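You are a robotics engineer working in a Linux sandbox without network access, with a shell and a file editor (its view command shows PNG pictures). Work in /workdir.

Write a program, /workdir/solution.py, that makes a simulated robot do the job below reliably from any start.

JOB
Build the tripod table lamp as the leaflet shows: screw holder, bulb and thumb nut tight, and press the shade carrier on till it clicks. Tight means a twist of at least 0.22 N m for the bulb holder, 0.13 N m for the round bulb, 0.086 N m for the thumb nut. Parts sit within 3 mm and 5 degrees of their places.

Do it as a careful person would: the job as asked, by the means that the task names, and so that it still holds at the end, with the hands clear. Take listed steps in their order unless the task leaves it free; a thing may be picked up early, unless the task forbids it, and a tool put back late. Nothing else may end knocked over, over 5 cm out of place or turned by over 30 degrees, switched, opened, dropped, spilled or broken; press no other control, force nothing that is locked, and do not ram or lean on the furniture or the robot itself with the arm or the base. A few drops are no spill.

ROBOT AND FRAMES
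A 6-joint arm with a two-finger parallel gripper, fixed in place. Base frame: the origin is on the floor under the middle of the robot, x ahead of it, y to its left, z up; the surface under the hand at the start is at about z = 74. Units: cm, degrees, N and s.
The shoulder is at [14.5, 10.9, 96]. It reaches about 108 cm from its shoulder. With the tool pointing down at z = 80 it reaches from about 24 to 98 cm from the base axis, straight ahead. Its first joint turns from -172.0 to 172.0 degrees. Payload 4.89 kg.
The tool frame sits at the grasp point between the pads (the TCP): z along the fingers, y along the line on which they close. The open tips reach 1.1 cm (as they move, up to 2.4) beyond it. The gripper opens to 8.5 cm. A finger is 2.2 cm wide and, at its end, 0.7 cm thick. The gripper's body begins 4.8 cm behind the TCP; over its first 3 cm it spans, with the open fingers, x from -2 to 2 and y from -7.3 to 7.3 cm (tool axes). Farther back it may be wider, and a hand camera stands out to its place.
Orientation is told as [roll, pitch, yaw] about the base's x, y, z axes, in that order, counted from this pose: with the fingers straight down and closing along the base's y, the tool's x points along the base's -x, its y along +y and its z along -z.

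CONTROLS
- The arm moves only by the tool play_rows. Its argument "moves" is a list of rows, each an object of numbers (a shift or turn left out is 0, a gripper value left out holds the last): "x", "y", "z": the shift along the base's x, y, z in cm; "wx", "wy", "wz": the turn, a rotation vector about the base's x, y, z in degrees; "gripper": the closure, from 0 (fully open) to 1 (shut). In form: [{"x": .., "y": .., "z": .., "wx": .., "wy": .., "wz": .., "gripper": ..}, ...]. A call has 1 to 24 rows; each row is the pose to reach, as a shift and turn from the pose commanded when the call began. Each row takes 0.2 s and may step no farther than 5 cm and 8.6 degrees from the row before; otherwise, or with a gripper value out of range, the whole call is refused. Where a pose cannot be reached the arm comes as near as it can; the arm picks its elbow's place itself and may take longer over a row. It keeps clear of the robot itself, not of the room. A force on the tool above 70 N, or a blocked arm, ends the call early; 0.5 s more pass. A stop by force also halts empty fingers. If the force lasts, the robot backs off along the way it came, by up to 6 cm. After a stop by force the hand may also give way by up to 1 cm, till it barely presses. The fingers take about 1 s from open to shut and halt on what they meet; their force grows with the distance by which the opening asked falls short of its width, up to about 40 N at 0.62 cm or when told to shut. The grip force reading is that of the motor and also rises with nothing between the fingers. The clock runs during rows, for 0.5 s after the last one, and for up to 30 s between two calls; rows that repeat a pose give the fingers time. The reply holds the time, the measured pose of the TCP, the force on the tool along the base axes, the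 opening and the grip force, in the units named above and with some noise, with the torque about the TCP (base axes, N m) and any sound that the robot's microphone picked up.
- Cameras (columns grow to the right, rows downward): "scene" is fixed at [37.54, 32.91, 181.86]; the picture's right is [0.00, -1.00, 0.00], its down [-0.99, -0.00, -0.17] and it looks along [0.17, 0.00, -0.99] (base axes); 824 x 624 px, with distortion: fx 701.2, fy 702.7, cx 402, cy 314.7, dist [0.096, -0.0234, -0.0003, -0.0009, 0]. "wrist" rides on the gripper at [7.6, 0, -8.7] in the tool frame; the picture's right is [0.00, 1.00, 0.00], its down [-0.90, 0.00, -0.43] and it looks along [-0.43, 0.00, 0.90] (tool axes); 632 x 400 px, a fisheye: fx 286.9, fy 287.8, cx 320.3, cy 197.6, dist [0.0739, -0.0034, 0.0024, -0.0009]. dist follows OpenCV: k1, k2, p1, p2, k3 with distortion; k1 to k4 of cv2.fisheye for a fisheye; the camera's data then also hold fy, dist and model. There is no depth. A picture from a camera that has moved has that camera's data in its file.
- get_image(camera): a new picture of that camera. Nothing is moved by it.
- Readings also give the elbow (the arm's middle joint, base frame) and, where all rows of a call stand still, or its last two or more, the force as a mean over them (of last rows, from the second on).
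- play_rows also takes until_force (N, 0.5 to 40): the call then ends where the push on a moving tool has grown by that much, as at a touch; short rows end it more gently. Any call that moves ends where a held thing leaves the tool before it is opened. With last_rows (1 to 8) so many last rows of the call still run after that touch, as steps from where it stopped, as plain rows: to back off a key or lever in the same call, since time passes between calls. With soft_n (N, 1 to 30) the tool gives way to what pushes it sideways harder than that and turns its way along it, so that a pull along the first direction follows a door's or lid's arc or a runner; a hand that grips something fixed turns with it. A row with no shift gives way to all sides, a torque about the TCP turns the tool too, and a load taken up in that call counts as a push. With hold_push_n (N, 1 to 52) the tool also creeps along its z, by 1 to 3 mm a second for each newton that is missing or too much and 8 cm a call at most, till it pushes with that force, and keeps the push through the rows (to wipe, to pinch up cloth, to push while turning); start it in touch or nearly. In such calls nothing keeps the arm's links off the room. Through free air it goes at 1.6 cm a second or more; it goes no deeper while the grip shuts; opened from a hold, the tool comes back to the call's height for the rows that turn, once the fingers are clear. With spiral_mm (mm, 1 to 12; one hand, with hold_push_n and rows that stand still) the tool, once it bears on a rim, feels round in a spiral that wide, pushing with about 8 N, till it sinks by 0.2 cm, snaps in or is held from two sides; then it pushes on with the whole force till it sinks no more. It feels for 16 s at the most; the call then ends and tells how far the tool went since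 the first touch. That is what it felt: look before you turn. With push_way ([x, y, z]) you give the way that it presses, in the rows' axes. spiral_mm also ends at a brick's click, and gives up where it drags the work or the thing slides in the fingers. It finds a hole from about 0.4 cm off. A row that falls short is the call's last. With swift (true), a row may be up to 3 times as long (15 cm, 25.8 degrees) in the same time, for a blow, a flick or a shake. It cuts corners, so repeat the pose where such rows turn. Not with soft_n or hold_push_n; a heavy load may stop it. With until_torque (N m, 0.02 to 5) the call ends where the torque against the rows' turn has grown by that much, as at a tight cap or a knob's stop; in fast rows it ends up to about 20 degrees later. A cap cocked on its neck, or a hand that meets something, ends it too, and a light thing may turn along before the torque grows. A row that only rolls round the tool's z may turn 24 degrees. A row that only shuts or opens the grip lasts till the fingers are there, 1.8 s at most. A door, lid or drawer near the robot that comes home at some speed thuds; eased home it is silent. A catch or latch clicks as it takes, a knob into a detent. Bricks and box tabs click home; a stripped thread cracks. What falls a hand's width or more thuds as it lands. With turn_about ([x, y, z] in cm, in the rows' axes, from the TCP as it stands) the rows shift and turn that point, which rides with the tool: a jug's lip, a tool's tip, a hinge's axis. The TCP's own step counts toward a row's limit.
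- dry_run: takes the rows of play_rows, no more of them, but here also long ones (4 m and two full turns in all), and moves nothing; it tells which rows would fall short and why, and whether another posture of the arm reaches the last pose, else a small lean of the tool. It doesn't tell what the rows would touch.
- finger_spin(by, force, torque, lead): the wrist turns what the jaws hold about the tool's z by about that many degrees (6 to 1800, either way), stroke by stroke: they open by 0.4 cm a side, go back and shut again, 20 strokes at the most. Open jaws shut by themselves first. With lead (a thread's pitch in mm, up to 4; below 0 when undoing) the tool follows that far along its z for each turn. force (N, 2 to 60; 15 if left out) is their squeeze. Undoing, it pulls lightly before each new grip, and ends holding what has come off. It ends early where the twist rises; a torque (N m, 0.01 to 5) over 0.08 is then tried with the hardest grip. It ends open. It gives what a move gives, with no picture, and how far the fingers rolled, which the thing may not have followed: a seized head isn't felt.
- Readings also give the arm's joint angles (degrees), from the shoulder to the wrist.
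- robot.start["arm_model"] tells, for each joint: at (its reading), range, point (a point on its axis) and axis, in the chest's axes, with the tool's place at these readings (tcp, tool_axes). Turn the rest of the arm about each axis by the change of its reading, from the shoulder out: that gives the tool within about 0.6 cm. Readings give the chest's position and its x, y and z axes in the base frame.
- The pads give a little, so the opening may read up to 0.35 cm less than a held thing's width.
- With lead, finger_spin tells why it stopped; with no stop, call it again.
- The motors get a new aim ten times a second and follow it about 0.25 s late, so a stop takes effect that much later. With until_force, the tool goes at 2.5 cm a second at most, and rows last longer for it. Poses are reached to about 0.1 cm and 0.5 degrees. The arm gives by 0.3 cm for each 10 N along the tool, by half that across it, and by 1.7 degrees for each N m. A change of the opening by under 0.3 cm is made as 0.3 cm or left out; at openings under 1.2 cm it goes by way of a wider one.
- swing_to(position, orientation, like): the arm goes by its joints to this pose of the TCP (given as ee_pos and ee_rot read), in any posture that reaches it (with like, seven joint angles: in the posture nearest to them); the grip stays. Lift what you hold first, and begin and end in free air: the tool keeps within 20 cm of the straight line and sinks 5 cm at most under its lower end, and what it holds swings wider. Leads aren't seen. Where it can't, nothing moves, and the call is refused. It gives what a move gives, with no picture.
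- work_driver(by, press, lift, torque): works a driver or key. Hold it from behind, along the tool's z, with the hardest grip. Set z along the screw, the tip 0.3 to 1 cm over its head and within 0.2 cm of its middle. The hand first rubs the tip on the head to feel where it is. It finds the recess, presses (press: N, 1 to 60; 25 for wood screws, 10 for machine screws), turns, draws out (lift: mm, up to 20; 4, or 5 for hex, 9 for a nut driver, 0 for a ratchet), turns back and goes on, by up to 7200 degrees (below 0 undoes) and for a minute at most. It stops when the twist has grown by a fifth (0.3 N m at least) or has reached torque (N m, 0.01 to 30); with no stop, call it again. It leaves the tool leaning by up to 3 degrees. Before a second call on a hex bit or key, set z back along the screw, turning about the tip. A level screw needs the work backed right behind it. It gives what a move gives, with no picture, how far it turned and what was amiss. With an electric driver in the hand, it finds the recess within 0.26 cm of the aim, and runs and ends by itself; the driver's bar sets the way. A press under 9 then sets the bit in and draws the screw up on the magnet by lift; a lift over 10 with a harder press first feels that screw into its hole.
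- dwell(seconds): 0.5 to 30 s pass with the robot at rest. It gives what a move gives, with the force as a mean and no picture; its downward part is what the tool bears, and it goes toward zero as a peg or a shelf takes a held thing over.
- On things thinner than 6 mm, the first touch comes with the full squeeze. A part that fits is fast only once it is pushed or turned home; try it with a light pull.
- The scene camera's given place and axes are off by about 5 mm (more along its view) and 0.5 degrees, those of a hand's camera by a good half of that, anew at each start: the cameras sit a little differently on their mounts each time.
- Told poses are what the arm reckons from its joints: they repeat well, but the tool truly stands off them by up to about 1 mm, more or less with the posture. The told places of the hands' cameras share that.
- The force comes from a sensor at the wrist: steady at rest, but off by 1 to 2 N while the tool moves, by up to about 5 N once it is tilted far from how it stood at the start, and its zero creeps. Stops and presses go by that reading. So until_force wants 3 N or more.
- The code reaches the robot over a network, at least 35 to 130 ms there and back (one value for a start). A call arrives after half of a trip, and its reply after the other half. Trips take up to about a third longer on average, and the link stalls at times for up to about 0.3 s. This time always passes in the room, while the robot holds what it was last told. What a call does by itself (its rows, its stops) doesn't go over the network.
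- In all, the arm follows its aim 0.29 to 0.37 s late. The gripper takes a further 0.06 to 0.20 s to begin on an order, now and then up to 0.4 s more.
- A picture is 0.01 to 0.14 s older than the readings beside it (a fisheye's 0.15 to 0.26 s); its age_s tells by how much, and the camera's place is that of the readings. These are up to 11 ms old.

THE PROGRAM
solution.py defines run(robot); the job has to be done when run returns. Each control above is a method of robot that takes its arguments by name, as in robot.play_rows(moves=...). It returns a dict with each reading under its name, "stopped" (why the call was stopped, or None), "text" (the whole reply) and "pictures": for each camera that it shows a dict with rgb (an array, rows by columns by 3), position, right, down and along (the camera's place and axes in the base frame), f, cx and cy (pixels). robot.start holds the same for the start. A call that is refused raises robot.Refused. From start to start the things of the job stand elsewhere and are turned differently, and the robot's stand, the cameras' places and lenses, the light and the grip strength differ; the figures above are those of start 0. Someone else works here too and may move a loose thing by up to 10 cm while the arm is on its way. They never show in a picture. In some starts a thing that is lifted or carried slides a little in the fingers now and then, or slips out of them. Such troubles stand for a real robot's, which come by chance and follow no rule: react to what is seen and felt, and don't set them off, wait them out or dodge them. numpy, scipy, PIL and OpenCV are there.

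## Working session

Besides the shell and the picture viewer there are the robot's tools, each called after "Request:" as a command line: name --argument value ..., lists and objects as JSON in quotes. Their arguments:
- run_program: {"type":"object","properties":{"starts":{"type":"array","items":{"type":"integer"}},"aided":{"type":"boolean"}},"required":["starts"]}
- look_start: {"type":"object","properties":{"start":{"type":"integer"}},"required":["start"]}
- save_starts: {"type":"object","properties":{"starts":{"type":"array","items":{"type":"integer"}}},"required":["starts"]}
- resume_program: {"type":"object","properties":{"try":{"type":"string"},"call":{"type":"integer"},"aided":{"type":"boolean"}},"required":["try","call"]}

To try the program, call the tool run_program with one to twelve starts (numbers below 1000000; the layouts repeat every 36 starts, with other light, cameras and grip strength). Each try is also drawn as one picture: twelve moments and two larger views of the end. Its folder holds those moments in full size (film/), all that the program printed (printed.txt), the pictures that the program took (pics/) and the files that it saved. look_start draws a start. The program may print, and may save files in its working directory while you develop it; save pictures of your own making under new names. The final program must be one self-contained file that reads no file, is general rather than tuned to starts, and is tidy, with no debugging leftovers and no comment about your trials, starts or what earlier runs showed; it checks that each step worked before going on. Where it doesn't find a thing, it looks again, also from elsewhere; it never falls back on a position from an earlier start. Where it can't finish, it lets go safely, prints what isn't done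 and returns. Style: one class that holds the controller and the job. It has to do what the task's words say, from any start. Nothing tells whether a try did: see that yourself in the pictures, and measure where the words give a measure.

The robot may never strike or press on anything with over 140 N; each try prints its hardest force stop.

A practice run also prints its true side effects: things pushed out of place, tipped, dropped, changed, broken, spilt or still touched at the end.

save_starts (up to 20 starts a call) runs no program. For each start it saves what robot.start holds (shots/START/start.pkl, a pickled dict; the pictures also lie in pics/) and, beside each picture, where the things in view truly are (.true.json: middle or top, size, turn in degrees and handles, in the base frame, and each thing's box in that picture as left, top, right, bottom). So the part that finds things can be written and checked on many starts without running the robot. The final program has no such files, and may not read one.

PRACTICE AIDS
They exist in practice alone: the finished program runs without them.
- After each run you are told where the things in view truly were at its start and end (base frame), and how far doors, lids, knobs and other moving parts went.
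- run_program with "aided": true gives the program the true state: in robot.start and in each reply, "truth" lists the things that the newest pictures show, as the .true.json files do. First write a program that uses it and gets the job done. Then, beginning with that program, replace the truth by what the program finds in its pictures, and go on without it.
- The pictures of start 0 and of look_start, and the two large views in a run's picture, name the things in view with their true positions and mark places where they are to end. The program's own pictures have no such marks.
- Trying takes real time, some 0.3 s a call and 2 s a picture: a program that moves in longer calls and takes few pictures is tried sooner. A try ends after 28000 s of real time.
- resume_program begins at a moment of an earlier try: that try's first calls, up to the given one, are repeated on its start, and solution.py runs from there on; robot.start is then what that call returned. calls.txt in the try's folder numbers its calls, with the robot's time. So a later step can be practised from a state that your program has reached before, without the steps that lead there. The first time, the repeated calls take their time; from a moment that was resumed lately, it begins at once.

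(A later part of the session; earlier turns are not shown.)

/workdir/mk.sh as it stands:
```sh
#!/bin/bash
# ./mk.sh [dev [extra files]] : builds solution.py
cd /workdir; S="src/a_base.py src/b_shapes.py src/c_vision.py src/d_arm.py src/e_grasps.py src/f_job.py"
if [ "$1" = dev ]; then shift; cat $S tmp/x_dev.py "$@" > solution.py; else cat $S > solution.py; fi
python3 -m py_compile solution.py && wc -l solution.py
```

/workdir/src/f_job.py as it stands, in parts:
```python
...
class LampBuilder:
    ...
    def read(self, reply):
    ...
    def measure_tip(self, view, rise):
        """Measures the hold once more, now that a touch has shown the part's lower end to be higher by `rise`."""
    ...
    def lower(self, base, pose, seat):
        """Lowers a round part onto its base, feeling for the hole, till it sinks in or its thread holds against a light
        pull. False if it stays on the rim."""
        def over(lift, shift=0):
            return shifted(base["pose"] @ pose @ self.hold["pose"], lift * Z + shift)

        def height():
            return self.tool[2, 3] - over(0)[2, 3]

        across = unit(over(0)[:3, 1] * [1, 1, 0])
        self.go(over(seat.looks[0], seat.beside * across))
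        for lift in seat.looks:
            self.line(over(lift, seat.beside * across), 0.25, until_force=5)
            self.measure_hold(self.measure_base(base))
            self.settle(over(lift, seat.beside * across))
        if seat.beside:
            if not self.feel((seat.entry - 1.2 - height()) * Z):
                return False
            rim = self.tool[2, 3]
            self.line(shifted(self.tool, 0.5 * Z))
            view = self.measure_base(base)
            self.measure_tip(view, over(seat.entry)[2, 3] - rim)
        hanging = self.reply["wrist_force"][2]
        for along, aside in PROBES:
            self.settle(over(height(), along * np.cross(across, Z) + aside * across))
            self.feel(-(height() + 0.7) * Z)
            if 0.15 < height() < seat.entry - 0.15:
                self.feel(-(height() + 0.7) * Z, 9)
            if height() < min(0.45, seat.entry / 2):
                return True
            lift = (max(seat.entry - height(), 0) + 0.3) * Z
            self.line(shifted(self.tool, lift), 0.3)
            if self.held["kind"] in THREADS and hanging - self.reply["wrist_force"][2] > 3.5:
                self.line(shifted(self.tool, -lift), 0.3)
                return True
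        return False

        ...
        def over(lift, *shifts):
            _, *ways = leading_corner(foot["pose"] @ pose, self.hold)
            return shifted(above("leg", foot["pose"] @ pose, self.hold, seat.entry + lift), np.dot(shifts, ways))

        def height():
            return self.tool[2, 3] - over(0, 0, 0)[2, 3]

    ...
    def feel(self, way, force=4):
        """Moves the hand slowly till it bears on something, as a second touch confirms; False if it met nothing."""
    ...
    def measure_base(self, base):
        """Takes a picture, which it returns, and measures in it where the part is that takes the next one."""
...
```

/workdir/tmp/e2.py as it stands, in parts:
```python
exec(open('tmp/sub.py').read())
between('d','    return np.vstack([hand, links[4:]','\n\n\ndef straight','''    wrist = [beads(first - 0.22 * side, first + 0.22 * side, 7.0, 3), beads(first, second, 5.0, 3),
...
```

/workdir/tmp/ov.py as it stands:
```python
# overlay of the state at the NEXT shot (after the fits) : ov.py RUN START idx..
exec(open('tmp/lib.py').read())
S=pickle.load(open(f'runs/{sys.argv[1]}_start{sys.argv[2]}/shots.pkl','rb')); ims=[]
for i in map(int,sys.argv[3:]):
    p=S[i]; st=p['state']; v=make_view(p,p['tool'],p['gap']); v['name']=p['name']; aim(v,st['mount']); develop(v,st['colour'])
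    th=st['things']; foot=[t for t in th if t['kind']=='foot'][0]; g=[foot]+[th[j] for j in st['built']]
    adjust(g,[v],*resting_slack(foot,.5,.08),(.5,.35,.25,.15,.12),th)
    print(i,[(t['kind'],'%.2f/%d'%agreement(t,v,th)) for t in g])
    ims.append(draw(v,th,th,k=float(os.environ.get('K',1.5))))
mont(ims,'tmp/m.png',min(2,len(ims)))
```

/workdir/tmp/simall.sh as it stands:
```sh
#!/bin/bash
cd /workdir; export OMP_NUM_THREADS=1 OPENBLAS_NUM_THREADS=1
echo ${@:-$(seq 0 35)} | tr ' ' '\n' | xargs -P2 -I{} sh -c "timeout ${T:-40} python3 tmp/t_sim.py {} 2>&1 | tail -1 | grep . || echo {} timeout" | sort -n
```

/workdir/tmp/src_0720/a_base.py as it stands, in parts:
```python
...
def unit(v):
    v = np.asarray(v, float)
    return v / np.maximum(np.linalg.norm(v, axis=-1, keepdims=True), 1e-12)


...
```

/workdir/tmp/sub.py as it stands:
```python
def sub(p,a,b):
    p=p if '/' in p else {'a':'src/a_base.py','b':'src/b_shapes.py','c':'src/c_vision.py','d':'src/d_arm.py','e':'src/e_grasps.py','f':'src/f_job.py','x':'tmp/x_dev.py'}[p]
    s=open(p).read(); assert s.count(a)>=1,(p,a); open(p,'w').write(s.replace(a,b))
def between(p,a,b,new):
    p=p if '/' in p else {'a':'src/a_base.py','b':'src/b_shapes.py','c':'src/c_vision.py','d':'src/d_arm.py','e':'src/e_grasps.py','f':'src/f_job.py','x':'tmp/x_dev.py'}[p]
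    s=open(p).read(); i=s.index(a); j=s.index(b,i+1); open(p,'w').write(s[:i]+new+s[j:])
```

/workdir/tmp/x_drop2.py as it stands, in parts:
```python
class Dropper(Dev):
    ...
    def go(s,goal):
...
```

```bash
cd /workdir && cat > tmp/e3.py <<'EOF'
exec(open('tmp/sub.py').read())
sub('f','''        across = unit(over(0)[:3, 1] * [1, 1, 0])
        self.go(over(seat.looks[0], seat.beside * across))''','''        across, entered = unit(over(0)[:3, 1] * [1, 1, 0]), min(0.45, seat.entry / 2 + 0.03)
        self.go(over(seat.looks[0], seat.beside * across))''')
sub('f','''            view = self.measure_base(base)
            self.measure_tip(view, over(seat.entry)[2, 3] - rim)
''','''            view = self.measure_base(base)
            self.measure_tip(view, over(seat.entry)[2, 3] - rim)
            entered += rim - over(seat.entry)[2, 3]
''')
sub('f','''            if 0.15 < height() < seat.entry - 0.15:
                self.feel(-(height() + 0.7) * Z, 9)
            if height() < min(0.45, seat.entry / 2):''','''            if 0.15 < height() < seat.entry - 0.15:
                self.feel(-(height() + 0.7) * Z, 9)
            if height() < entered:''')
EOF
python3 tmp/e3.py && ./mk.sh && T=120 tmp/simall.sh 1 7 && cat tmp/x_drop.py && cat tmp/x_drop2.py
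```

```text
2295 solution.py
1 OK 13s 1335 rows foot 0/-120; relay nut 16 t0; foot 28/0
7 OK 13s 1359 rows foot 0/-120; relay carrier 8 t101; foot 28/0^
class Dropper(Dev):
    def __init__(s,robot):
        super().__init__(robot); s.rng=np.random.default_rng(int(np.asarray(robot.start['pictures']['wrist']['rgb']).sum()))
        s.drops={k:int(s.rng.integers(3)) if k=='leg' else int(s.rng.integers(2)) if k=='bulb' else 0 for k in s.rng.choice(KINDS,NDROP,replace=False)}; s.armed=False; print('drops',s.drops)
    def pick(s,t,hold,lift=4.0):
        super().pick(t,hold,lift); k=t['kind']
        if k in s.drops:
            s.armed=s.drops[k]==0; s.drops[k]-=1
    def go(s,goal):
        if not(s.armed and s.held): return super().go(goal)
        s.armed=False; path=s.route(goal)
        if path is None: raise RuntimeError('no free way')
        k=int(s.rng.uniform()**1.7*0.8*len(path))
        if k: s.follow(path[:k])
        P=[p for a,b in zip([s.tool]+path[k:k+3],path[k:k+3]) for p in straight(a,b,4.5)]; g=float(np.clip(1-(s.hold['width']+1.5)/8.5,0,1))
        s.log('DROP',s.held['kind'],k,len(path),centre(s.held))
        s.read(s.robot.play_rows(moves=[dict(zip(ROW_KEYS,map(float,difference(s.tool,p))),gripper=g) for p in P+P[-1:]]))
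        s.set_gap(s.hold['width']+2.5); s.pause(); t,s.held=s.held,None; s.lose(t,'was dropped')
def run(robot):
    d=Dropper(robot)
    try: MAIN(d)
    except Exception: print(traceback.format_exc())
    finally: d.save(); print('real %.0f s cpu %.0f s mem %d MB'%(time.time()-d.t0,time.process_time(),resource.getrusage(0).ru_maxrss/1024))
KINDS=['leg','hub','holder','bulb','carrier','shade','nut']; NDROP=3
class Dropper(Dev):
    def __init__(s,robot):
        super().__init__(robot); s.rng=np.random.default_rng(int(np.asarray(robot.start['pictures']['wrist']['rgb']).sum()))
        s.drops={k:int(s.rng.integers(3)) if k=='leg' else int(s.rng.integers(2)) if k=='bulb' else 0 for k in ['shade',*s.rng.choice(KINDS,NDROP,replace=False)]}; s.armed=False; print('drops',s.drops)
    def pick(s,t,hold,lift=4.0):
        super().pick(t,hold,lift); k=t['kind']
        if k in s.drops:
            s.armed=s.drops[k]==0; s.drops[k]-=1
    def go(s,goal):
        if not(s.armed and s.held): return super().go(goal)
        s.armed=False; path=s.route(goal)
        if path is None: raise RuntimeError('no free way')
        k=int((s.rng.uniform(.3,.8) if s.held['kind']=='shade' else s.rng.uniform()**1.7*0.8)*len(path))
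        if k: s.follow(path[:k])
        P=[p for a,b in zip([s.tool]+path[k:k+3],path[k:k+3]) for p in straight(a,b,4.5)]; g=float(np.clip(1-(s.hold['width']+1.5)/8.5,0,1))
        s.log('DROP',s.held['kind'],k,len(path),centre(s.held))
        s.read(s.robot.play_rows(moves=[dict(zip(ROW_KEYS,map(float,difference(s.tool,p))),gripper=g) for p in P+P[-1:]]))
        s.set_gap(s.hold['width']+2.5); s.pause(); t,s.held=s.held,None; s.lose(t,'was dropped')
def run(robot):
    d=Dropper(robot)
    try: MAIN(d)
    except Exception: print(traceback.format_exc())
    finally: d.save(); print('real %.0f s cpu %.0f s mem %d MB'%(time.time()-d.t0,time.process_time(),resource.getrusage(0).ru_maxrss/1024))
KINDS=['leg','hub','holder','bulb','carrier','nut']; NDROP=2
```

```bash
cd /workdir && ./mk.sh dev tmp/x_drop.py
```

```text
2426 solution.py
```

Request:
run_program --starts '[153,154,155,156,157,158,159,160]' --aided true

```text
start 153: the program ran to its end; ended at 2399 s after 1055 calls; force stops 0; side effects: none; picture: runs/080_start153/film.png
truly, at the start (base frame, cm): lamp foot middle [37.0, 72.8, 82.1], turned -38.0 degrees; lamp leg middle [56.6, 67.1, 74.7], turned -41.0 degrees; lamp leg middle [60.8, 60.8, 74.7], turned -45.0 degrees; lamp leg middle [71.2, 58.8, 74.7], turned -40.0 degrees; lamp hub middle [41.6, 88.0, 75.0], turned -81.0 degrees; drum shade middle [22.5, 98.9, 79.3], turned 5.0 degrees; bulb holder middle [44.2, 59.1, 75.8], turned 91.0 degrees; round bulb middle [34.3, 39.2, 75.5], turned 178.0 degrees; shade carrier middle [17.0, 64.1, 75.8], turned -134.0 degrees; thumb nut middle [20.0, 78.3, 75.2], turned -18.0 degrees; block letter middle [60.5, 35.7, 77.4], turned -45.0 degrees; block letter middle [66.1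, 30.1, 77.4], turned -45.0 degrees; bulb stand middle [56.9, 43.5, 75.0], turned -45.0 degrees; block letter middle [66.8, 42.1, 77.4], turned -45.0 degrees; block letter middle [71.8, 24.4, 77.4], turned -45.0 degrees; block letter middle [72.5, 36.4, 77.4], turned -45.0 degrees
truly, at the end (base frame, cm): lamp foot middle [36.0, 46.0, 82.1], turned 63.0 degrees; lamp leg middle [35.9, 49.4, 81.6], turned -87.0 degrees; lamp leg middle [33.1, 44.2, 81.6], turned 35.0 degrees; lamp leg middle [39.0, 44.4, 81.6], turned -27.0 degrees; lamp hub middle [36.1, 46.0, 88.0], turned -113.0 degrees; drum shade middle [36.0, 46.0, 95.3], turned -176.0 degrees; bulb holder middle [36.0, 46.0, 90.8], turned 43.0 degrees; round bulb middle [36.0, 46.0, 94.4], turned -117.0 degrees; shade carrier middle [36.0, 46.0, 95.4], turned 4.0 degrees; thumb nut middle [36.0, 46.0, 101.7], turned 137.0 degrees; bulb stand middle [56.9, 43.6, 75.0], turned -44.0 degrees; block letter middle [60.5, 35.7, 77.4], turned -45.0 degrees
Trouble: the foot isn't where it was seen.
Trouble: the leg was dropped.
Trouble: the bulb was dropped.
Trouble: the shade was dropped.
The lamp is built.
real 1434 s cpu 206 s mem 394 MB

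start 154: the program ran to its end; ended at 2155 s after 996 calls; force stops 0; side effects: none; picture: runs/080_start154/film.png
truly, at the start (base frame, cm): lamp foot middle [17.7, 70.2, 82.1], turned -156.0 degrees; lamp leg middle [53.6, 62.8, 74.7], turned -11.0 degrees; lamp leg middle [56.0, 49.9, 74.7], turned -50.0 degrees; lamp leg middle [67.1, 48.1, 74.7], turned -44.0 degrees; lamp hub middle [45.1, 51.6, 75.0], turned -43.0 degrees; drum shade middle [28.9, 91.7, 79.3], turned 39.0 degrees; bulb holder middle [29.3, 60.2, 75.8], turned 146.0 degrees; round bulb middle [43.6, 34.6, 75.5], turned -154.0 degrees; shade carrier middle [38.3, 39.6, 75.8], turned -27.0 degrees; thumb nut middle [35.8, 79.2, 75.2], turned -76.0 degrees
truly, at the end (base frame, cm): lamp foot middle [15.4, 70.2, 82.1], turned -77.0 degrees; lamp leg middle [17.6, 67.7, 81.6], turned -45.0 degrees; lamp leg middle [12.1, 69.5, 81.6], turned -167.0 degrees; lamp leg middle [16.4, 73.4, 81.6], turned 73.0 degrees; drum shade middle [15.4, 70.1, 95.3], turned -76.0 degrees; bulb holder middle [15.4, 70.2, 90.8], turned 109.0 degrees; round bulb middle [15.4, 70.2, 94.4], turned -177.0 degrees; shade carrier middle [15.4, 70.2, 95.4], turned 44.0 degrees; thumb nut middle [15.4, 70.2, 101.7], turned 141.0 degrees
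Trouble: the leg was dropped.
Trouble: the shade was dropped.
Trouble: the nut was dropped.
The lamp is built.
real 1457 s cpu 213 s mem 361 MB

start 155: the program ran to its end; ended at 2542 s after 1131 calls; force stops 0; side effects: none; picture: runs/080_start155/film.png
truly, at the start (base frame, cm): lamp foot middle [42.0, 75.7, 82.1], turned -15.0 degrees; lamp leg middle [55.1, 66.6, 74.7], turned -45.0 degrees; lamp leg middle [61.2, 62.1, 74.7], turned -43.0 degrees; lamp leg middle [65.8, 53.7, 74.7], turned -36.0 degrees; lamp hub middle [45.9, 41.0, 75.0], turned -35.0 degrees; drum shade middle [20.9, 98.2, 79.3], turned -122.0 degrees; bulb holder middle [47.4, 57.5, 75.8], turned -22.0 degrees; round bulb middle [73.7, 48.0, 75.5], turned 13.0 degrees; shade carrier middle [16.8, 68.5, 75.8], turned -178.0 degrees; thumb nut middle [21.6, 57.9, 75.2], turned -39.0 degrees; bulb stand middle [56.9, 43.5, 75.0], turned -45.0 degrees; block letter middle [60.5, 35.7, 77.4], turned -45.0 degrees
truly, at the end (base frame, cm): lamp foot middle [35.9, 70.0, 82.1], turned 42.0 degrees; lamp leg middle [32.6, 69.3, 81.6], turned 12.0 degrees; lamp leg middle [38.1, 67.5, 81.6], turned -48.0 degrees; lamp hub middle [35.8, 70.0, 88.0], turned -6.0 degrees; drum shade middle [35.9, 70.1, 95.3], turned 163.0 degrees; bulb holder middle [35.9, 70.0, 90.8], turned -57.0 degrees; round bulb middle [35.9, 70.0, 94.4], turned 26.0 degrees; shade carrier middle [35.9, 70.0, 95.4], turned 42.0 degrees; thumb nut middle [35.9, 70.0, 101.7], turned 151.0 degrees
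Trouble: the leg isn't where it was.
Trouble: the foot slipped out of the fingers.
Trouble: the leg was dropped.
Trouble: the carrier was dropped.
Trouble: the shade was dropped.
The lamp is built.
real 1593 s cpu 249 s mem 410 MB

start 156: the program ran to its end; ended at 4749 s after 1982 calls; force stops 0; side effects: sign home m tipped; sign home m was pushed out of place; picture: runs/080_start156/film.png
truly, at the start (base frame, cm): lamp foot middle [47.9, 68.3, 82.1], turned -59.0 degrees; lamp leg middle [60.0, 56.9, 74.7], turned -49.0 degrees; lamp leg middle [68.1, 53.0, 74.7], turned -46.0 degrees; lamp leg middle [72.0, 46.2, 74.7], turned -39.0 degrees; lamp hub middle [41.7, 48.4, 75.0], turned 103.0 degrees; drum shade middle [33.8, 84.8, 79.3], turned 133.0 degrees; bulb holder middle [41.4, 33.4, 75.8], turned 175.0 degrees; round bulb middle [84.6, 52.4, 75.5], turned 1.0 degrees; shade carrier middle [32.2, 52.1, 75.8], turned -34.0 degrees; thumb nut middle [11.1, 66.3, 75.2], turned 132.0 degrees
truly, at the end (base frame, cm): lamp foot middle [46.1, 64.0, 82.1], turned 143.0 degrees; lamp leg middle [42.8, 64.4, 81.6], turned -6.0 degrees; lamp leg middle [47.4, 60.8, 81.6], turned 113.0 degrees; lamp hub middle [46.2, 63.9, 88.0], turned 124.0 degrees; drum shade middle [46.2, 64.0, 95.3], turned -96.0 degrees; bulb holder middle [46.1, 64.0, 90.8], turned 167.0 degrees; round bulb middle [46.1, 64.0, 94.4], turned -169.0 degrees; shade carrier middle [46.1, 64.0, 95.4], turned 25.0 degrees; thumb nut middle [46.1, 64.0, 101.8], turned -55.0 degrees
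Trouble: the leg doesn't go on.
Trouble: the bulb was dropped.
Trouble: the bulb couldn't be reached, as the fingers met something.
Trouble: the bulb couldn't be reached, as the fingers met something.
Trouble: the bulb couldn't be reached, as the fingers met something.
Trouble: the bulb couldn't be reached, as the fingers met something.
Trouble: the bulb couldn't be reached, as the fingers met something.
Trouble: the hub isn't between the fingers.
Trouble: the carrier was dropped.
Trouble: the shade was dropped.
Trouble: the shade slipped out of the fingers.
Trouble: the shade couldn't be reached, as the fingers met something.
Trouble: the shade didn't stay where it was put.
Trouble: a move ended short (stopped in row 5: the arm was blocked; the commanded pose is now the measured one).
Trouble: the shade slipped out of the fingers.
The lamp is built.
real 2827 s cpu 794 s mem 721 MB

start 157: the program ran to its end; ended at 2401 s after 1088 calls; force stops 0; side effects: none; picture: runs/080_start157/film.png
truly, at the start (base frame, cm): lamp foot middle [18.5, 58.7, 82.1], turned 170.0 degrees; lamp leg middle [39.1, 58.2, 74.7], turned -42.0 degrees; lamp leg middle [49.7, 58.3, 74.7], turned -44.0 degrees; lamp leg middle [56.5, 54.5, 74.7], turned -43.0 degrees; lamp hub middle [34.2, 66.5, 75.0], turned -112.0 degrees; drum shade middle [26.8, 80.0, 79.3], turned -45.0 degrees; bulb holder middle [39.7, 31.6, 75.8], turned 137.0 degrees; round bulb middle [30.0, 37.1, 75.5], turned 76.0 degrees; shade carrier middle [6.5, 71.3, 75.8], turned 104.0 degrees; thumb nut middle [9.2, 88.3, 75.2], turned -83.0 degrees; bulb stand middle [46.3, 40.0, 75.0], turned -45.0 degrees; block letter middle [49.9, 32.2, 77.4], turned -45.0 degrees; block letter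 middle [56.2, 38.5, 77.4], turned -45.0 degrees; block letter middle [61.9, 32.9, 77.4], turned -45.0 degrees
truly, at the end (base frame, cm): lamp foot middle [18.1, 50.0, 82.1], turned 159.0 degrees; lamp leg middle [19.4, 53.2, 81.6], turned 70.0 degrees; lamp leg middle [20.2, 47.4, 81.6], turned -51.0 degrees; lamp leg middle [14.8, 49.6, 81.6], turned -171.0 degrees; lamp hub middle [18.1, 50.0, 88.0], turned 71.0 degrees; drum shade middle [18.1, 50.0, 95.3], turned 159.0 degrees; bulb holder middle [18.1, 50.0, 90.8], turned 125.0 degrees; round bulb middle [18.1, 50.0, 94.4], turned -149.0 degrees; shade carrier middle [18.1, 50.0, 95.4], turned 99.0 degrees; thumb nut middle [18.1, 50.0, 101.7], turned 102.0 degrees
Trouble: the foot slipped out of the fingers.
Trouble: the hub was dropped.
Trouble: the bulb was dropped.
Trouble: the carrier was dropped.
The lamp is built.
real 1545 s cpu 195 s mem 377 MB

start 158: the program ran to its end; ended at 2363 s after 1076 calls; force stops 0; side effects: none; picture: runs/080_start158/film.png
truly, at the start (base frame, cm): lamp foot middle [36.3, 73.7, 82.1], turned 126.0 degrees; lamp leg middle [40.1, 58.0, 74.7], turned -42.0 degrees; lamp leg middle [54.1, 61.7, 74.7], turned -45.0 degrees; lamp leg middle [56.6, 53.8, 74.7], turned -44.0 degrees; lamp hub middle [28.7, 52.6, 75.0], turned 140.0 degrees; drum shade middle [18.4, 96.8, 79.3], turned -38.0 degrees; bulb holder middle [65.5, 50.8, 75.8], turned -26.0 degrees; round bulb middle [34.8, 39.5, 75.5], turned -34.0 degrees; shade carrier middle [19.6, 58.6, 75.8], turned 125.0 degrees; thumb nut middle [15.7, 76.9, 75.2], turned -55.0 degrees; block letter middle [53.4, 35.7, 77.4], turned -45.0 degrees; bulb stand middle [49.9, 43.5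, 75.0], turned -45.0 degrees; block letter middle [59.8, 42.1, 77.4], turned -45.0 degrees; block letter middle [59.0, 30.1, 77.4], turned -45.0 degrees; block letter middle [65.4, 36.4, 77.4], turned -45.0 degrees; block letter middle [64.7, 24.4, 77.4], turned -45.0 degrees
truly, at the end (base frame, cm): lamp foot middle [46.0, 64.0, 82.1], turned 40.0 degrees; lamp leg middle [48.2, 61.4, 81.6], turned -50.0 degrees; lamp leg middle [47.2, 67.2, 81.6], turned 70.0 degrees; lamp leg middle [42.6, 63.5, 81.6], turned 12.0 degrees; lamp hub middle [46.0, 63.9, 88.0], turned 146.0 degrees; drum shade middle [45.9, 63.9, 95.3], turned 161.0 degrees; bulb holder middle [46.0, 64.0, 90.8], turned -53.0 degrees; round bulb middle [46.0, 64.0, 94.4], turned 23.0 degrees; shade carrier middle [46.0, 64.0, 95.4], turned 41.0 degrees; thumb nut middle [46.0, 64.0, 101.7], turned 113.0 degrees; block letter middle [53.4, 35.7, 77.4], turned -45.0 degrees; bulb stand middle [50.0, 43.6, 75.0], turned -45.0 degrees; block letter middle [59.8, 42.1, 77.4], turned -45.0 degrees
Trouble: the leg was dropped.
Trouble: the holder was dropped.
Trouble: the carrier was dropped.
The lamp is built.
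real 1507 s cpu 182 s mem 374 MB

start 159: the program ran to its end; ended at 2376 s after 1087 calls; force stops 0; side effects: none; picture: runs/080_start159/film.png
truly, at the start (base frame, cm): lamp foot middle [48.3, 20.9, 82.1], turned -110.0 degrees; lamp leg middle [68.2, 13.0, 74.7], turned -96.0 degrees; lamp leg middle [70.4, 4.7, 74.7], turned -93.0 degrees; lamp leg middle [70.8, -2.7, 74.7], turned -91.0 degrees; lamp hub middle [71.5, 27.4, 75.0], turned -128.0 degrees; drum shade middle [70.2, 54.6, 79.3], turned -106.0 degrees; bulb holder middle [73.0, -12.5, 75.8], turned -73.0 degrees; round bulb middle [43.4, -5.6, 75.5], turned -138.0 degrees; shade carrier middle [55.7, 38.0, 80.0], turned -114.0 degrees; thumb nut middle [51.5, 52.3, 75.2], turned -54.0 degrees; block letter middle [62.0, -12.5, 77.4], turned -90.0 degrees; block letter middle [53.0, -12.5, 77.4], turned -90.0 degrees; bulb stand middle [56.0, -4.5, 75.0], turned -90.0 degrees; block letter middle [62.0, -20.5, 77.4], turned -90.0 degrees; block letter middle [71.0, -20.5, 77.4], turned -90.0 degrees; block letter middle [53.0, -20.5, 77.4], turned -90.0 degrees
truly, at the end (base frame, cm): lamp foot middle [54.3, 16.0, 82.1], turned 145.0 degrees; lamp leg middle [55.7, 13.0, 81.6], turned 115.0 degrees; lamp leg middle [56.2, 18.8, 81.6], turned -125.0 degrees; lamp leg middle [50.9, 16.4, 81.6], turned 176.0 degrees; lamp hub middle [54.3, 16.0, 88.0], turned -155.0 degrees; drum shade middle [54.3, 16.0, 95.2], turned 146.0 degrees; bulb holder middle [54.3, 16.0, 90.8], turned -103.0 degrees; round bulb middle [54.3, 16.0, 94.4], turned 169.0 degrees; shade carrier middle [54.3, 16.0, 95.4], turned -154.0 degrees; thumb nut middle [54.3, 16.0, 101.7],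 turned 100.0 degrees; bulb stand middle [55.9, -4.4, 75.0], turned -90.0 degrees; block letter middle [53.0, -12.5, 77.4], turned -90.0 degrees
Trouble: the leg was dropped.
Trouble: the leg slipped out of the fingers.
Trouble: the hub was dropped.
Trouble: the carrier was dropped.
The lamp is built.
real 1464 s cpu 190 s mem 368 MB

start 160: the program ran to its end; ended at 2591 s after 1171 calls; force stops 0; side effects: none; picture: runs/080_start160/film.png
truly, at the start (base frame, cm): lamp foot middle [24.1, 73.8, 82.1], turned -44.0 degrees; lamp leg middle [30.3, 60.3, 74.7], turned -30.0 degrees; lamp leg middle [45.4, 60.5, 74.7], turned -43.0 degrees; lamp leg middle [54.1, 54.7, 74.7], turned -41.0 degrees; lamp hub middle [13.0, 62.0, 75.0], turned -88.0 degrees; drum shade middle [14.8, 99.6, 79.3], turned -118.0 degrees; bulb holder middle [31.4, 43.5, 75.8], turned 116.0 degrees; round bulb middle [35.6, 52.6, 75.5], turned 80.0 degrees; shade carrier middle [0.4, 83.5, 75.8], turned -149.0 degrees; thumb nut middle [2.1, 65.2, 75.2], turned -14.0 degrees; bulb stand middle [42.8, 43.5, 75.0], turned -45.0 degrees; block letter middle [46.3, 35.7, 77.4], turned -45.0 degrees; block letter middle [52.7, 42.1, 77.4], turned -45.0 degrees; block letter middle [58.3, 36.4, 77.4], turned -45.0 degrees; block letter middle [52.0, 30.1, 77.4], turned -45.0 degrees; block letter middle [64.7, 42.8, 77.4], turned -45.0 degrees
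truly, at the end (base frame, cm): lamp foot middle [26.2, 70.1, 82.1], turned 160.0 degrees; lamp leg middle [22.8, 69.6, 81.6], turned -170.0 degrees; lamp leg middle [28.3, 67.4, 81.6], turned -48.0 degrees; lamp leg middle [27.4, 73.3, 81.6], turned 70.0 degrees; lamp hub middle [26.2, 70.2, 88.0], turned -107.0 degrees; drum shade middle [26.2, 70.1, 95.3], turned 161.0 degrees; bulb holder middle [26.2, 70.1, 90.8], turned 91.0 degrees; round bulb middle [26.2, 70.1, 94.4], turned 132.0 degrees; shade carrier middle [26.2, 70.1, 95.4], turned -138.0 degrees; thumb nut middle [26.2, 70.1, 101.8], turned -175.0 degrees; bulb stand middle [42.6, 43.6, 75.0], turned -45.0 degrees; block letter middle [46.3, 35.7, 77.4], turned -45.0 degrees
Trouble: the leg isn't where it was.
Trouble: the holder was dropped.
Trouble: the carrier isn't between the fingers.
Trouble: the carrier was dropped.
Trouble: the nut was dropped.
The lamp is built.
real 1586 s cpu 216 s mem 422 MB
```

```bash
cd /workdir; grep -n "DROP\|Trouble\|pick \|stop, left\|short, left\|relay\|clear_round\|search\|take_off\|leant\|hardest" runs/080_start156/log.txt | cut -c1-200 | sed 's/  */ /g' | sed -n '1,90p'
```

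```text
21: [66 136s] pick leg [60. 57. 75.] cost 0.00 q [ 30. 51. 96. 182. 69. 153.]
36: [110 249s] pick foot [48. 68. 74.] cost 0.00 q [ 49. 47. 58. 105. 90. -22.]
42: [130 286s] pick leg [68. 53. 75.] cost 0.30 q [ 26. 53. 81. 158. 71. 143.]
56:Trouble: the leg doesn't go on.
68: [236 508s] search
83: [250 549s] pick leg [72. 46. 75.] cost 0.30 q [ 19. 52. 82. 153. 66. 130.]
98: [294 641s] pick foot [48. 68. 74.] cost 0.00 q [ 49. 47. 58. 105. 90. -58.]
104: [316 687s] pick leg [68. 53. 75.] cost 0.30 q [ 26. 53. 81. 158. 71. 143.]
119: [360 780s] pick bulb [87. 54. 75.] cost 0.30 q [ 22. 64. 59. 149. 80. -19.]
122: [373 804s] DROP bulb 2 15 [82.85 51.35 83.12]
123:Trouble: the bulb was dropped.
133: [424 915s] search
148: [437 959s] pick bulb [78. 34. 74.] cost 0.00 q [ 27. 54. 73. 134. 117. -105.]
150: [443 971s] stop, left [ 0.18 -0.29 -0.79 0.09 -0.14 0.09] F [1.2, -0.1, 1.6] T [0.0, 0.16, -0.03] z 77.81
151:Trouble: the bulb couldn't be reached, as the fingers met something.
161: [489 1071s] search
176: [503 1121s] pick bulb [78. 34. 74.] cost 0.20 q [ 30. 59. 64. 123. 128. -89.]
178: [509 1133s] stop, left [ 0.14 -0.39 -0.72 0.02 -0.26 0.02] F [1.3, -0.6, 0.7] T [-0.04, 0.16, -0.04] z 77.74
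179:Trouble: the bulb couldn't be reached, as the fingers met something.
189: [555 1234s] search
203: [569 1283s] relay bulb
204: [569 1283s] pick bulb [78. 34. 74.] cost 0.97 q [ 28. 61. 56. 109. 119. -75.]
206: [575 1297s] stop, left [ 0.07 -0.24 -0.48 0.11 0.16 0.15] F [1.2, 0.5, 1.2] T [-0.07, 0.23, -0.09] z 77.54
207:Trouble: the bulb couldn't be reached, as the fingers met something.
217: [617 1385s] search
232: [630 1430s] pick bulb [78. 34. 74.] cost 0.68 q [ 27. 60. 57. 110. 117. 105.]
234: [637 1450s] stop, left [ 0.04 -0.1 -0.4 -0.22 -0.29 0.17] F [1.0, 0.7, 1.2] T [-0.07, 0.24, -0.1] z 77.49
235:Trouble: the bulb couldn't be reached, as the fingers met something.
245: [686 1559s] search
259: [699 1601s] relay bulb
260: [699 1601s] pick bulb [78. 34. 74.] cost 0.80 q [ 31. 60. 64. 123. 130. 91.]
262: [706 1622s] stop, left [ 0.21 -0.44 -0.78 0.06 0.13 0.07] F [2.0, -0.2, 0.7] T [-0.07, 0.23, -0.13] z 77.77
263:Trouble: the bulb couldn't be reached, as the fingers met something.
273: [752 1723s] search
287: [766 1777s] relay bulb
288: [766 1777s] pick bulb [78. 34. 74.] cost 1.17 q [ 21. 62. 47. 96. 98. -83.]
296: [786 1814s] pick bulb [68. 43. 74.] cost 0.00 q [ 37. 55. 69. 119. 118. -81.]
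307: [820 1870s] pick foot [48. 68. 74.] cost 0.00 q [ 48. 46. 59. 105. 90. 10.]
323: [884 2000s] pick hub [42. 48. 74.] cost 0.00 q [ 41. 34. 107. 141. 90. 1.]
325:Trouble: the hub isn't between the fingers.
335: [941 2117s] search
359: [994 2241s] pick hub [46. 41. 74.] cost 0.00 q [ 32. 31. 112. 144. 90. -8.]
368: [1023 2294s] pick holder [41. 33. 74.] cost 0.00 q [ 27. 23. 126. 149. 90. 7.]
387: [1081 2474s] pick bulb [64. 36. 74.] cost 0.00 q [ 21. 39. 91. 129. 90. 22.]
408: [1163 2673s] pick carrier [35. 57. 77.] cost 0.40 q [ 50. 35. 125. 185. 90. -6.]
411: [1176 2700s] DROP carrier 26 42 [35.55 69.24 99.1 ]
413:Trouble: the carrier was dropped.
419: [1224 2802s] search
435: [1254 2898s] pick carrier [35. 66. 77.] cost 0.17 q [ 64. 47. 86. 142. 108. -82.]
448: [1311 3000s] pick shade [34. 85. 74.] cost 0.20 q [ 64. 60. 42. 109. 93. 21.]
451: [1320 3017s] DROP shade 0 13 [33.68 84.79 83.23]
452:Trouble: the shade was dropped.
457: [1371 3125s] search
472: [1383 3178s] pick shade [34. 85. 74.] cost 0.00 q [63. 66. 28. 94. 90. 21.]
476: [1396 3221s] short, left [ 9.2 -6.25 0.08 -0.3 0.11 1.48] q [56.1 40.4 33.4 74.1 89.9 6.2] F [0.5, 0.0, 0.0] T [0.0, 0.07, -0.02] stopped in row 11: the held thing left the tool; the com
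477:Trouble: the shade slipped out of the fingers.
482: [1437 3303s] search
496: [1445 3350s] relay shade
497: [1445 3350s] pick shade [34. 73. 85.] cost 0.02 q [ 48. 35. 98. 136. 53. 93.]
499: [1453 3401s] stop, left [-0.43 0.47 -1.02 0.25 0.01 0.02] F [-0.2, 0.3, 1.7] T [-0.02, 0.06, 0.08] z 86.44
500:Trouble: the shade couldn't be reached, as the fingers met something.
505: [1499 3501s] search
519: [1506 3545s] relay shade
520: [1506 3545s] pick shade [34. 73. 85.] cost 0.08 q [ 73. 44. 91. 144. 142. -108.]
528: [1530 3636s] relay shade
529: [1530 3636s] pick shade [21. 66. 83.] cost 0.16 q [ 40. 35. 97. 105. 52. 37.]
537:Trouble: the shade didn't stay where it was put.
542: [1597 3774s] search
556: [1605 3823s] relay shade
557: [1605 3823s] pick shade [26. 66. 85.] cost 0.00 q [ 55. 35. 121. 201. 91. 1.]
565: [1626 3891s] short, left [-2.98 2.51 1.56 0. 0. 0. ] q [ 76.8 56.1 51.7 61. 144.6 21.6] F [3.2, 0.0, -0.6] T [-0.04, 0.17, -0.28] stopped in row 5: the arm was blocked; the co
566:Trouble: a move ended short (stopped in row 5: the arm was blocked; the commanded pose is now the measured one).
605: [1673 3996s] search
619: [1673 3996s] relay shade
620: [1673 3996s] pick shade [24. 51. 85.] cost 0.00 q [ 43. 27. 145. 217. 83. -7.]
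646: [1694 4068s] relay shade
647: [1694 4068s] pick shade [24. 56. 83.] cost 0.11 q [ 26. 25. 131. 165. 46. -68.]
675: [1716 4107s] pick shade [24. 50. 74.] cost 0.00 q [ 56. 17. 115. 132. 90. -8.]
687: [1727 4124s] short, left [ 0. -0.03 0.03 0. 0. 0.1 ] q [ 55.7 13. 112.8 125.8 90.1 -9.1] F [1.0, 0.4, -0.2] T [-0.05, 0.15, -0.01] stopped in row 6: the held thing left the tool;
688:Trouble: the shade slipped out of the fingers.
725: [1772 4220s] search
747: [1782 4273s] pick shade [24. 50. 74.] cost 0.00 q [ 56. 17. 115. 132. 90. 27.]
793: [1816 4358s] pick nut [11. 66. 74.] cost 0.00 q [ 74. 40. 95. 135. 90. -6.]
```

```bash
cd /workdir && python3 tmp/tr.py 080 156 bulb | head -20; python3 tmp/tr.py 080 156 letter | head -30; cat tmp/tr.py
```

```text
0 3 [41.4, 33.4, 75.8] 175.0 0
0 3 [84.6, 52.4, 75.5] 1.0 74
1 6 [64.0, 36.4, 75.0] -45.0 0
57 381 [75.7, 36.3, 75.5] -124.0 74
76 449 [76.3, 36.4, 75.5] -135.0 73
166 778 [66.1, 46.0, 79.4] -134.0 74
167 786 [66.1, 46.0, 75.5] -134.0 73
169 801 [63.6, 37.5, 81.2] 154.0 2
170 810 [63.5, 37.6, 79.9] 154.0 2
171 820 [63.8, 36.3, 77.8] 154.0 0
202 1038 [45.4, 64.4, 94.1] -150.0 0
203 1047 [45.5, 64.5, 92.5] -150.0 0
204 1085 [46.1, 64.0, 90.8] -173.0 0
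205 1096 [45.2, 64.5, 98.1] -151.0 0
206 1105 [45.1, 64.6, 96.4] -151.0 1
207 1151 [46.1, 64.0, 94.4] -153.0 0
1 6 [67.5, 28.6, 77.4] -45.0 0
2 9 [73.2, 23.0, 77.4] -45.0 0
2 9 [78.8, 17.3, 77.4] -45.0 0
4 15 [95.1, -1.1, 75.1] -45.0 0
5 18 [85.2, 23.7, 77.4] -45.0 0
5 18 [79.5, 29.3, 77.4] -45.0 0
6 22 [73.9, 35.0, 77.4] -45.0 0
8 29 [85.9, 35.7, 77.4] -45.0 0
56 365 [91.6, 30.1, 77.4] -45.0 0
63 400 [72.6, 34.0, 77.4] -14.0 0
75 441 [72.2, 34.2, 76.3] -40.0 62
82 468 [72.0, 33.6, 74.8] -44.0 92
154 731 [72.3, 33.4, 74.8] -44.0 92
# truth history of a kind: tr.py RUN START name
import pickle,sys,numpy as np
S=pickle.load(open(f'runs/{sys.argv[1]}_start{sys.argv[2]}/shots.pkl','rb')); last=[]
for p in S:
    for u in p['truth']:
        if sys.argv[3] in u['name'] and not any(np.linalg.norm(np.array(u['centre'])-c)<.25 for c in last):
            last.append(u['centre']); print(p['name'],p['call'],u['centre'],u['yaw'],u['tilt'])
```

```bash
cd /workdir && sed -n 133,150p runs/080_start156/log.txt | cut -c1-170 | sed 's/  */ /g' | grep -v "leg\|hub\|holder\|nut\|carrier\|shade"; python3 tmp/ov.py 080 156 71 72 75 76; cat tmp/off.py
```

```text
 [424 915s] search
 foot [48.07 67.76 82.03] err [-0.03 -0.14 -0.07] tilt 0.0/0 yaw -0.3
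 stand [63.91 36.27 75. ] err [-0.09 -0.13 0. ] tilt 0.0/0
 bulb [75.65 36.29 75.43] err [-0.05 -0.01 -0.07] tilt 73.3/74
 mount [ 0.07 -0.08 0.07 -0.48 0.24 0.04]
[437 959s] choose_site
 [437 959s] insert bulb
 [437 959s] pick bulb [78. 34. 74.] cost 0.00 q [ 27. 54. 73. 134. 117. -105.]
 [441 967s] refit bulb ['75'] OK 0.76 moved [ 0.01 0.01 -0.05 1.59 1.34 -0.95] err [-0.08 -0.09 -0.01] tilt 71.2/73
 [443 971s] stop, left [ 0.18 -0.29 -0.79 0.09 -0.14 0.09] F [1.2, -0.1, 1.6] T [0.0, 0.16, -0.03] z 77.81
71 [('foot', '0.00/0'), ('leg', '0.00/0'), ('leg', '0.00/0'), ('leg', '0.00/0')]
72 [('foot', '0.00/0'), ('leg', '0.00/0'), ('leg', '0.00/0'), ('leg', '0.00/0')]
75 [('foot', '0.00/0'), ('leg', '0.00/0'), ('leg', '0.00/0'), ('leg', '0.00/0')]
76 [('foot', '0.91/90'), ('leg', '0.86/46'), ('leg', '0.00/0'), ('leg', '0.00/0')]
# offline builder restored from a shot's state
exec(open('tmp/t_sim.py').read().split("if __name__")[0])
def shot(run,start,i,S={}):
    if (run,start) not in S: S[run,start]=pickle.load(open(f'runs/{run}_start{start}/shots.pkl','rb'))
    p=S[run,start][i]; st=p['state']; v=make_view(p,p['tool'],p['gap']); v['name']=p['name']; v['truth']=p['truth']; L=S[run,start][-1]['state']; aim(v,L['mount']); develop(v,L['colour']); return v,st
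def at(run,start,i):
    v,st=shot(run,start,i); F=pickle.load(open(f'runs/{run}_start{start}/state.pkl','rb')); s=Sim(start%36); s.arm=F['arm']
    s.things=[dict(t) for t in st['things']]; s.built=[s.things[j] for j in st['built']]; s.held=None if st['held'] is None else s.things[st['held']]; s.hold=st['hold']
    s.field,s.table=F['charted'][0].astype(float),F['charted'][1]; s.tool=v['tool']; s.joints=arm_joints(s.arm,s.tool); s.gap=v['gap']; return s,v
```

View /workdir/tmp/m.png

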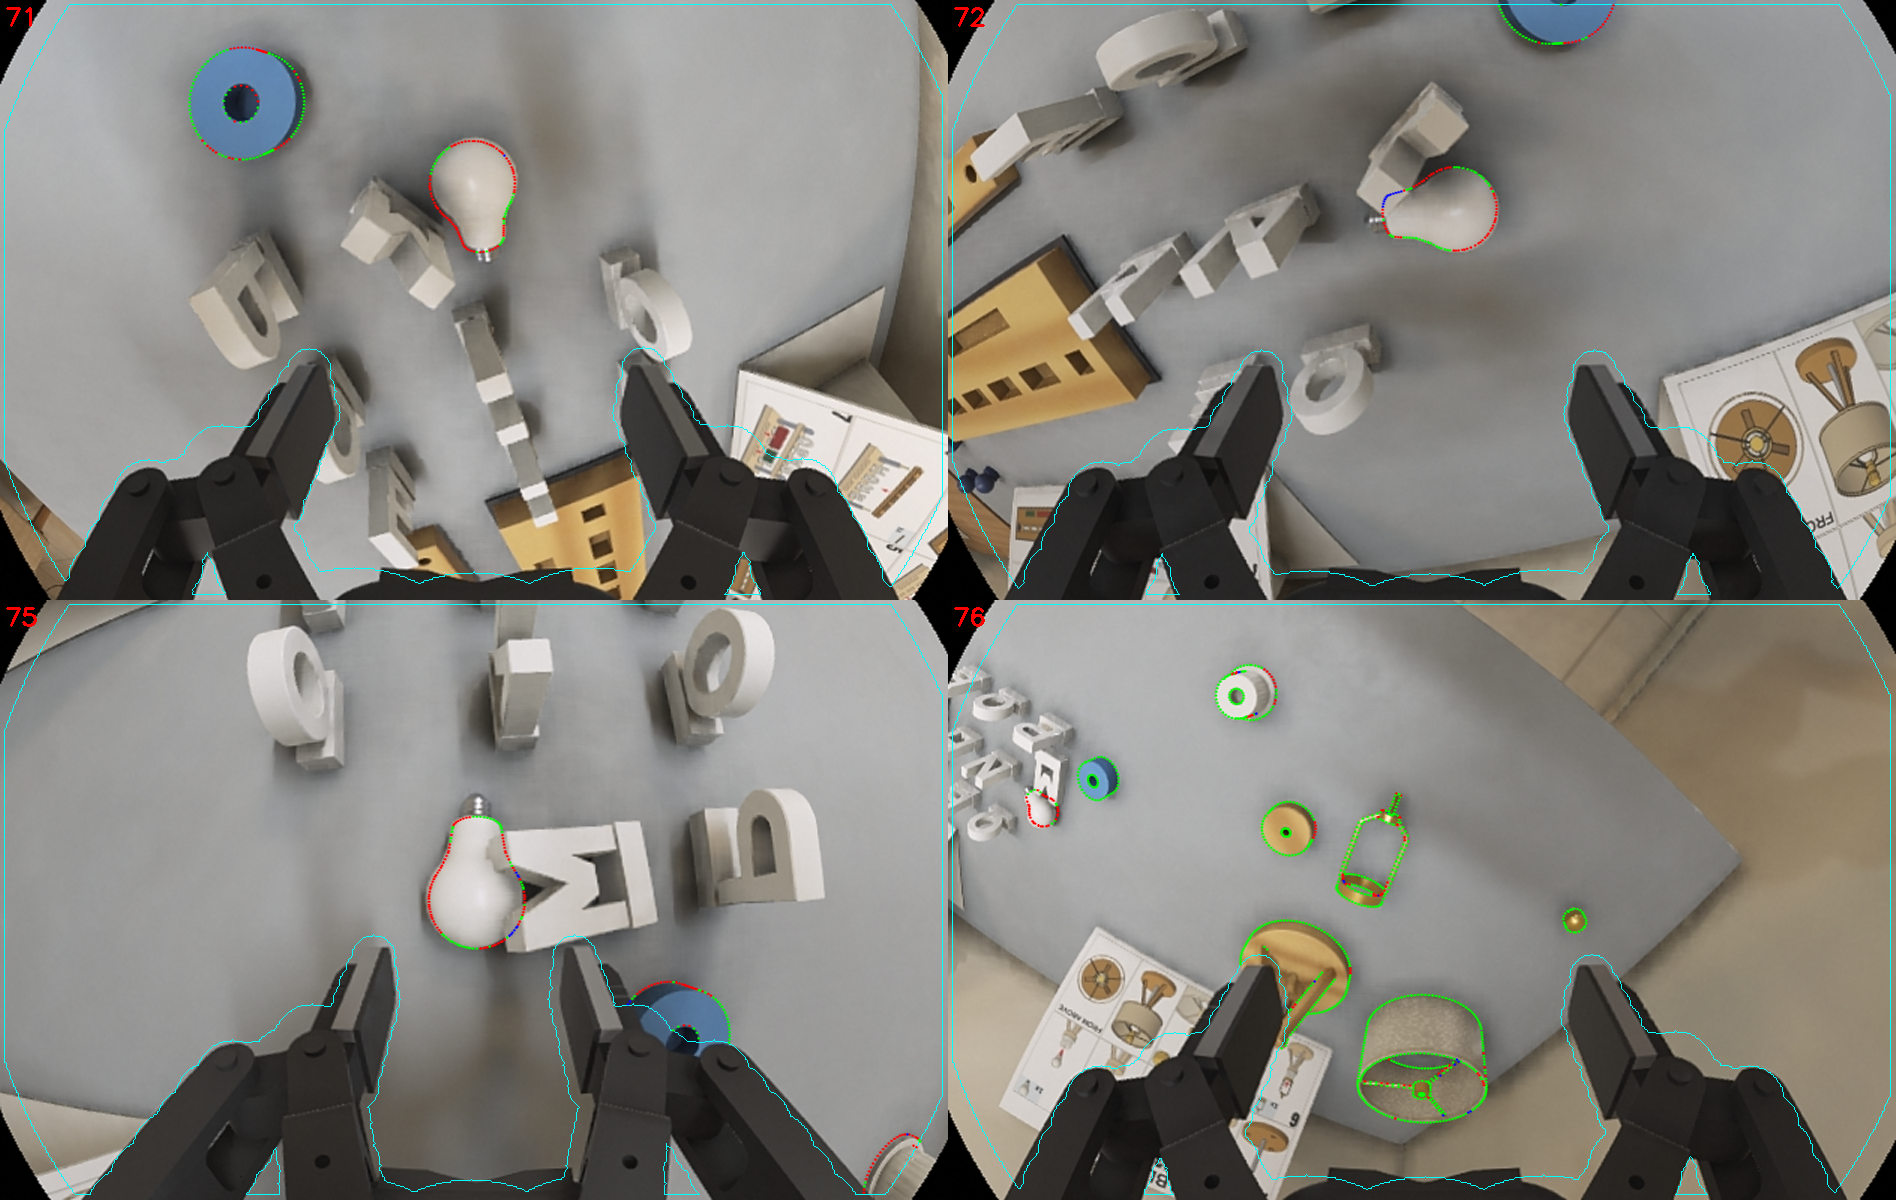

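```bash
cd /workdir; cat tmp/yaws.py; for r in 063 064 065 066 071 072 078 079 080; do python3 tmp/yaws.py runs/${r}_* 2>/dev/null | awk '{printf "%s/%s ", $5, $NF}'; echo; done
```

```text
exec(open('tmp/lib.py').read())
for d in sys.argv[1:]:
    try: S=pickle.load(open(d+'/shots.pkl','rb')); F=pickle.load(open(d+'/state.pkl','rb'))
    except Exception: continue
    if len(F['built'])<9: continue
    g={t['kind']:bearing(t['pose'][:3,0]) for t in F['things']}; T={}
    for p in S:
        for u in p['truth']: T[u['name']]=u['yaw']
    print(d[5:],'believed %.1f'%wrap(g['shade']-g['foot']-60,120),'true(held) %d'%wrap(T['drum shade']-T['lamp foot'],120),'foot err %.1f'%wrap(g['foot']-T['lamp foot']+90,120),'shade err %.1f'%wrap(g['shade']-T['drum shade']+150,120),'carrier %d'%wrap(T['shade carrier']-T['lamp foot'],60))
0/4 5/8 3/4 3/4 2/2 1/1 1/0 -3/-2 
2/2 0/1 2/6 1/1 0/1 0/1 1/3 
2/3 -2/-1 1/0 0/1 1/1 1/0 0/0 0/1 
1/2 0/0 1/2 0/1 1/1 1/2 0/0 
1/1 1/1 0/1 0/1 0/1 1/1 1/0 -1/-1 
1/1 1/2 1/1 1/1 1/2 1/1 -4/-2 
0/0 2/2 1/0 1/1 1/1 1/1 1/2 1/1 
1/1 0/0 1/1 0/-4 1/1 1/1 2/1 0/0 
1/1 1/1 1/0 1/2 0/0 1/0 1/1 1/2 
```

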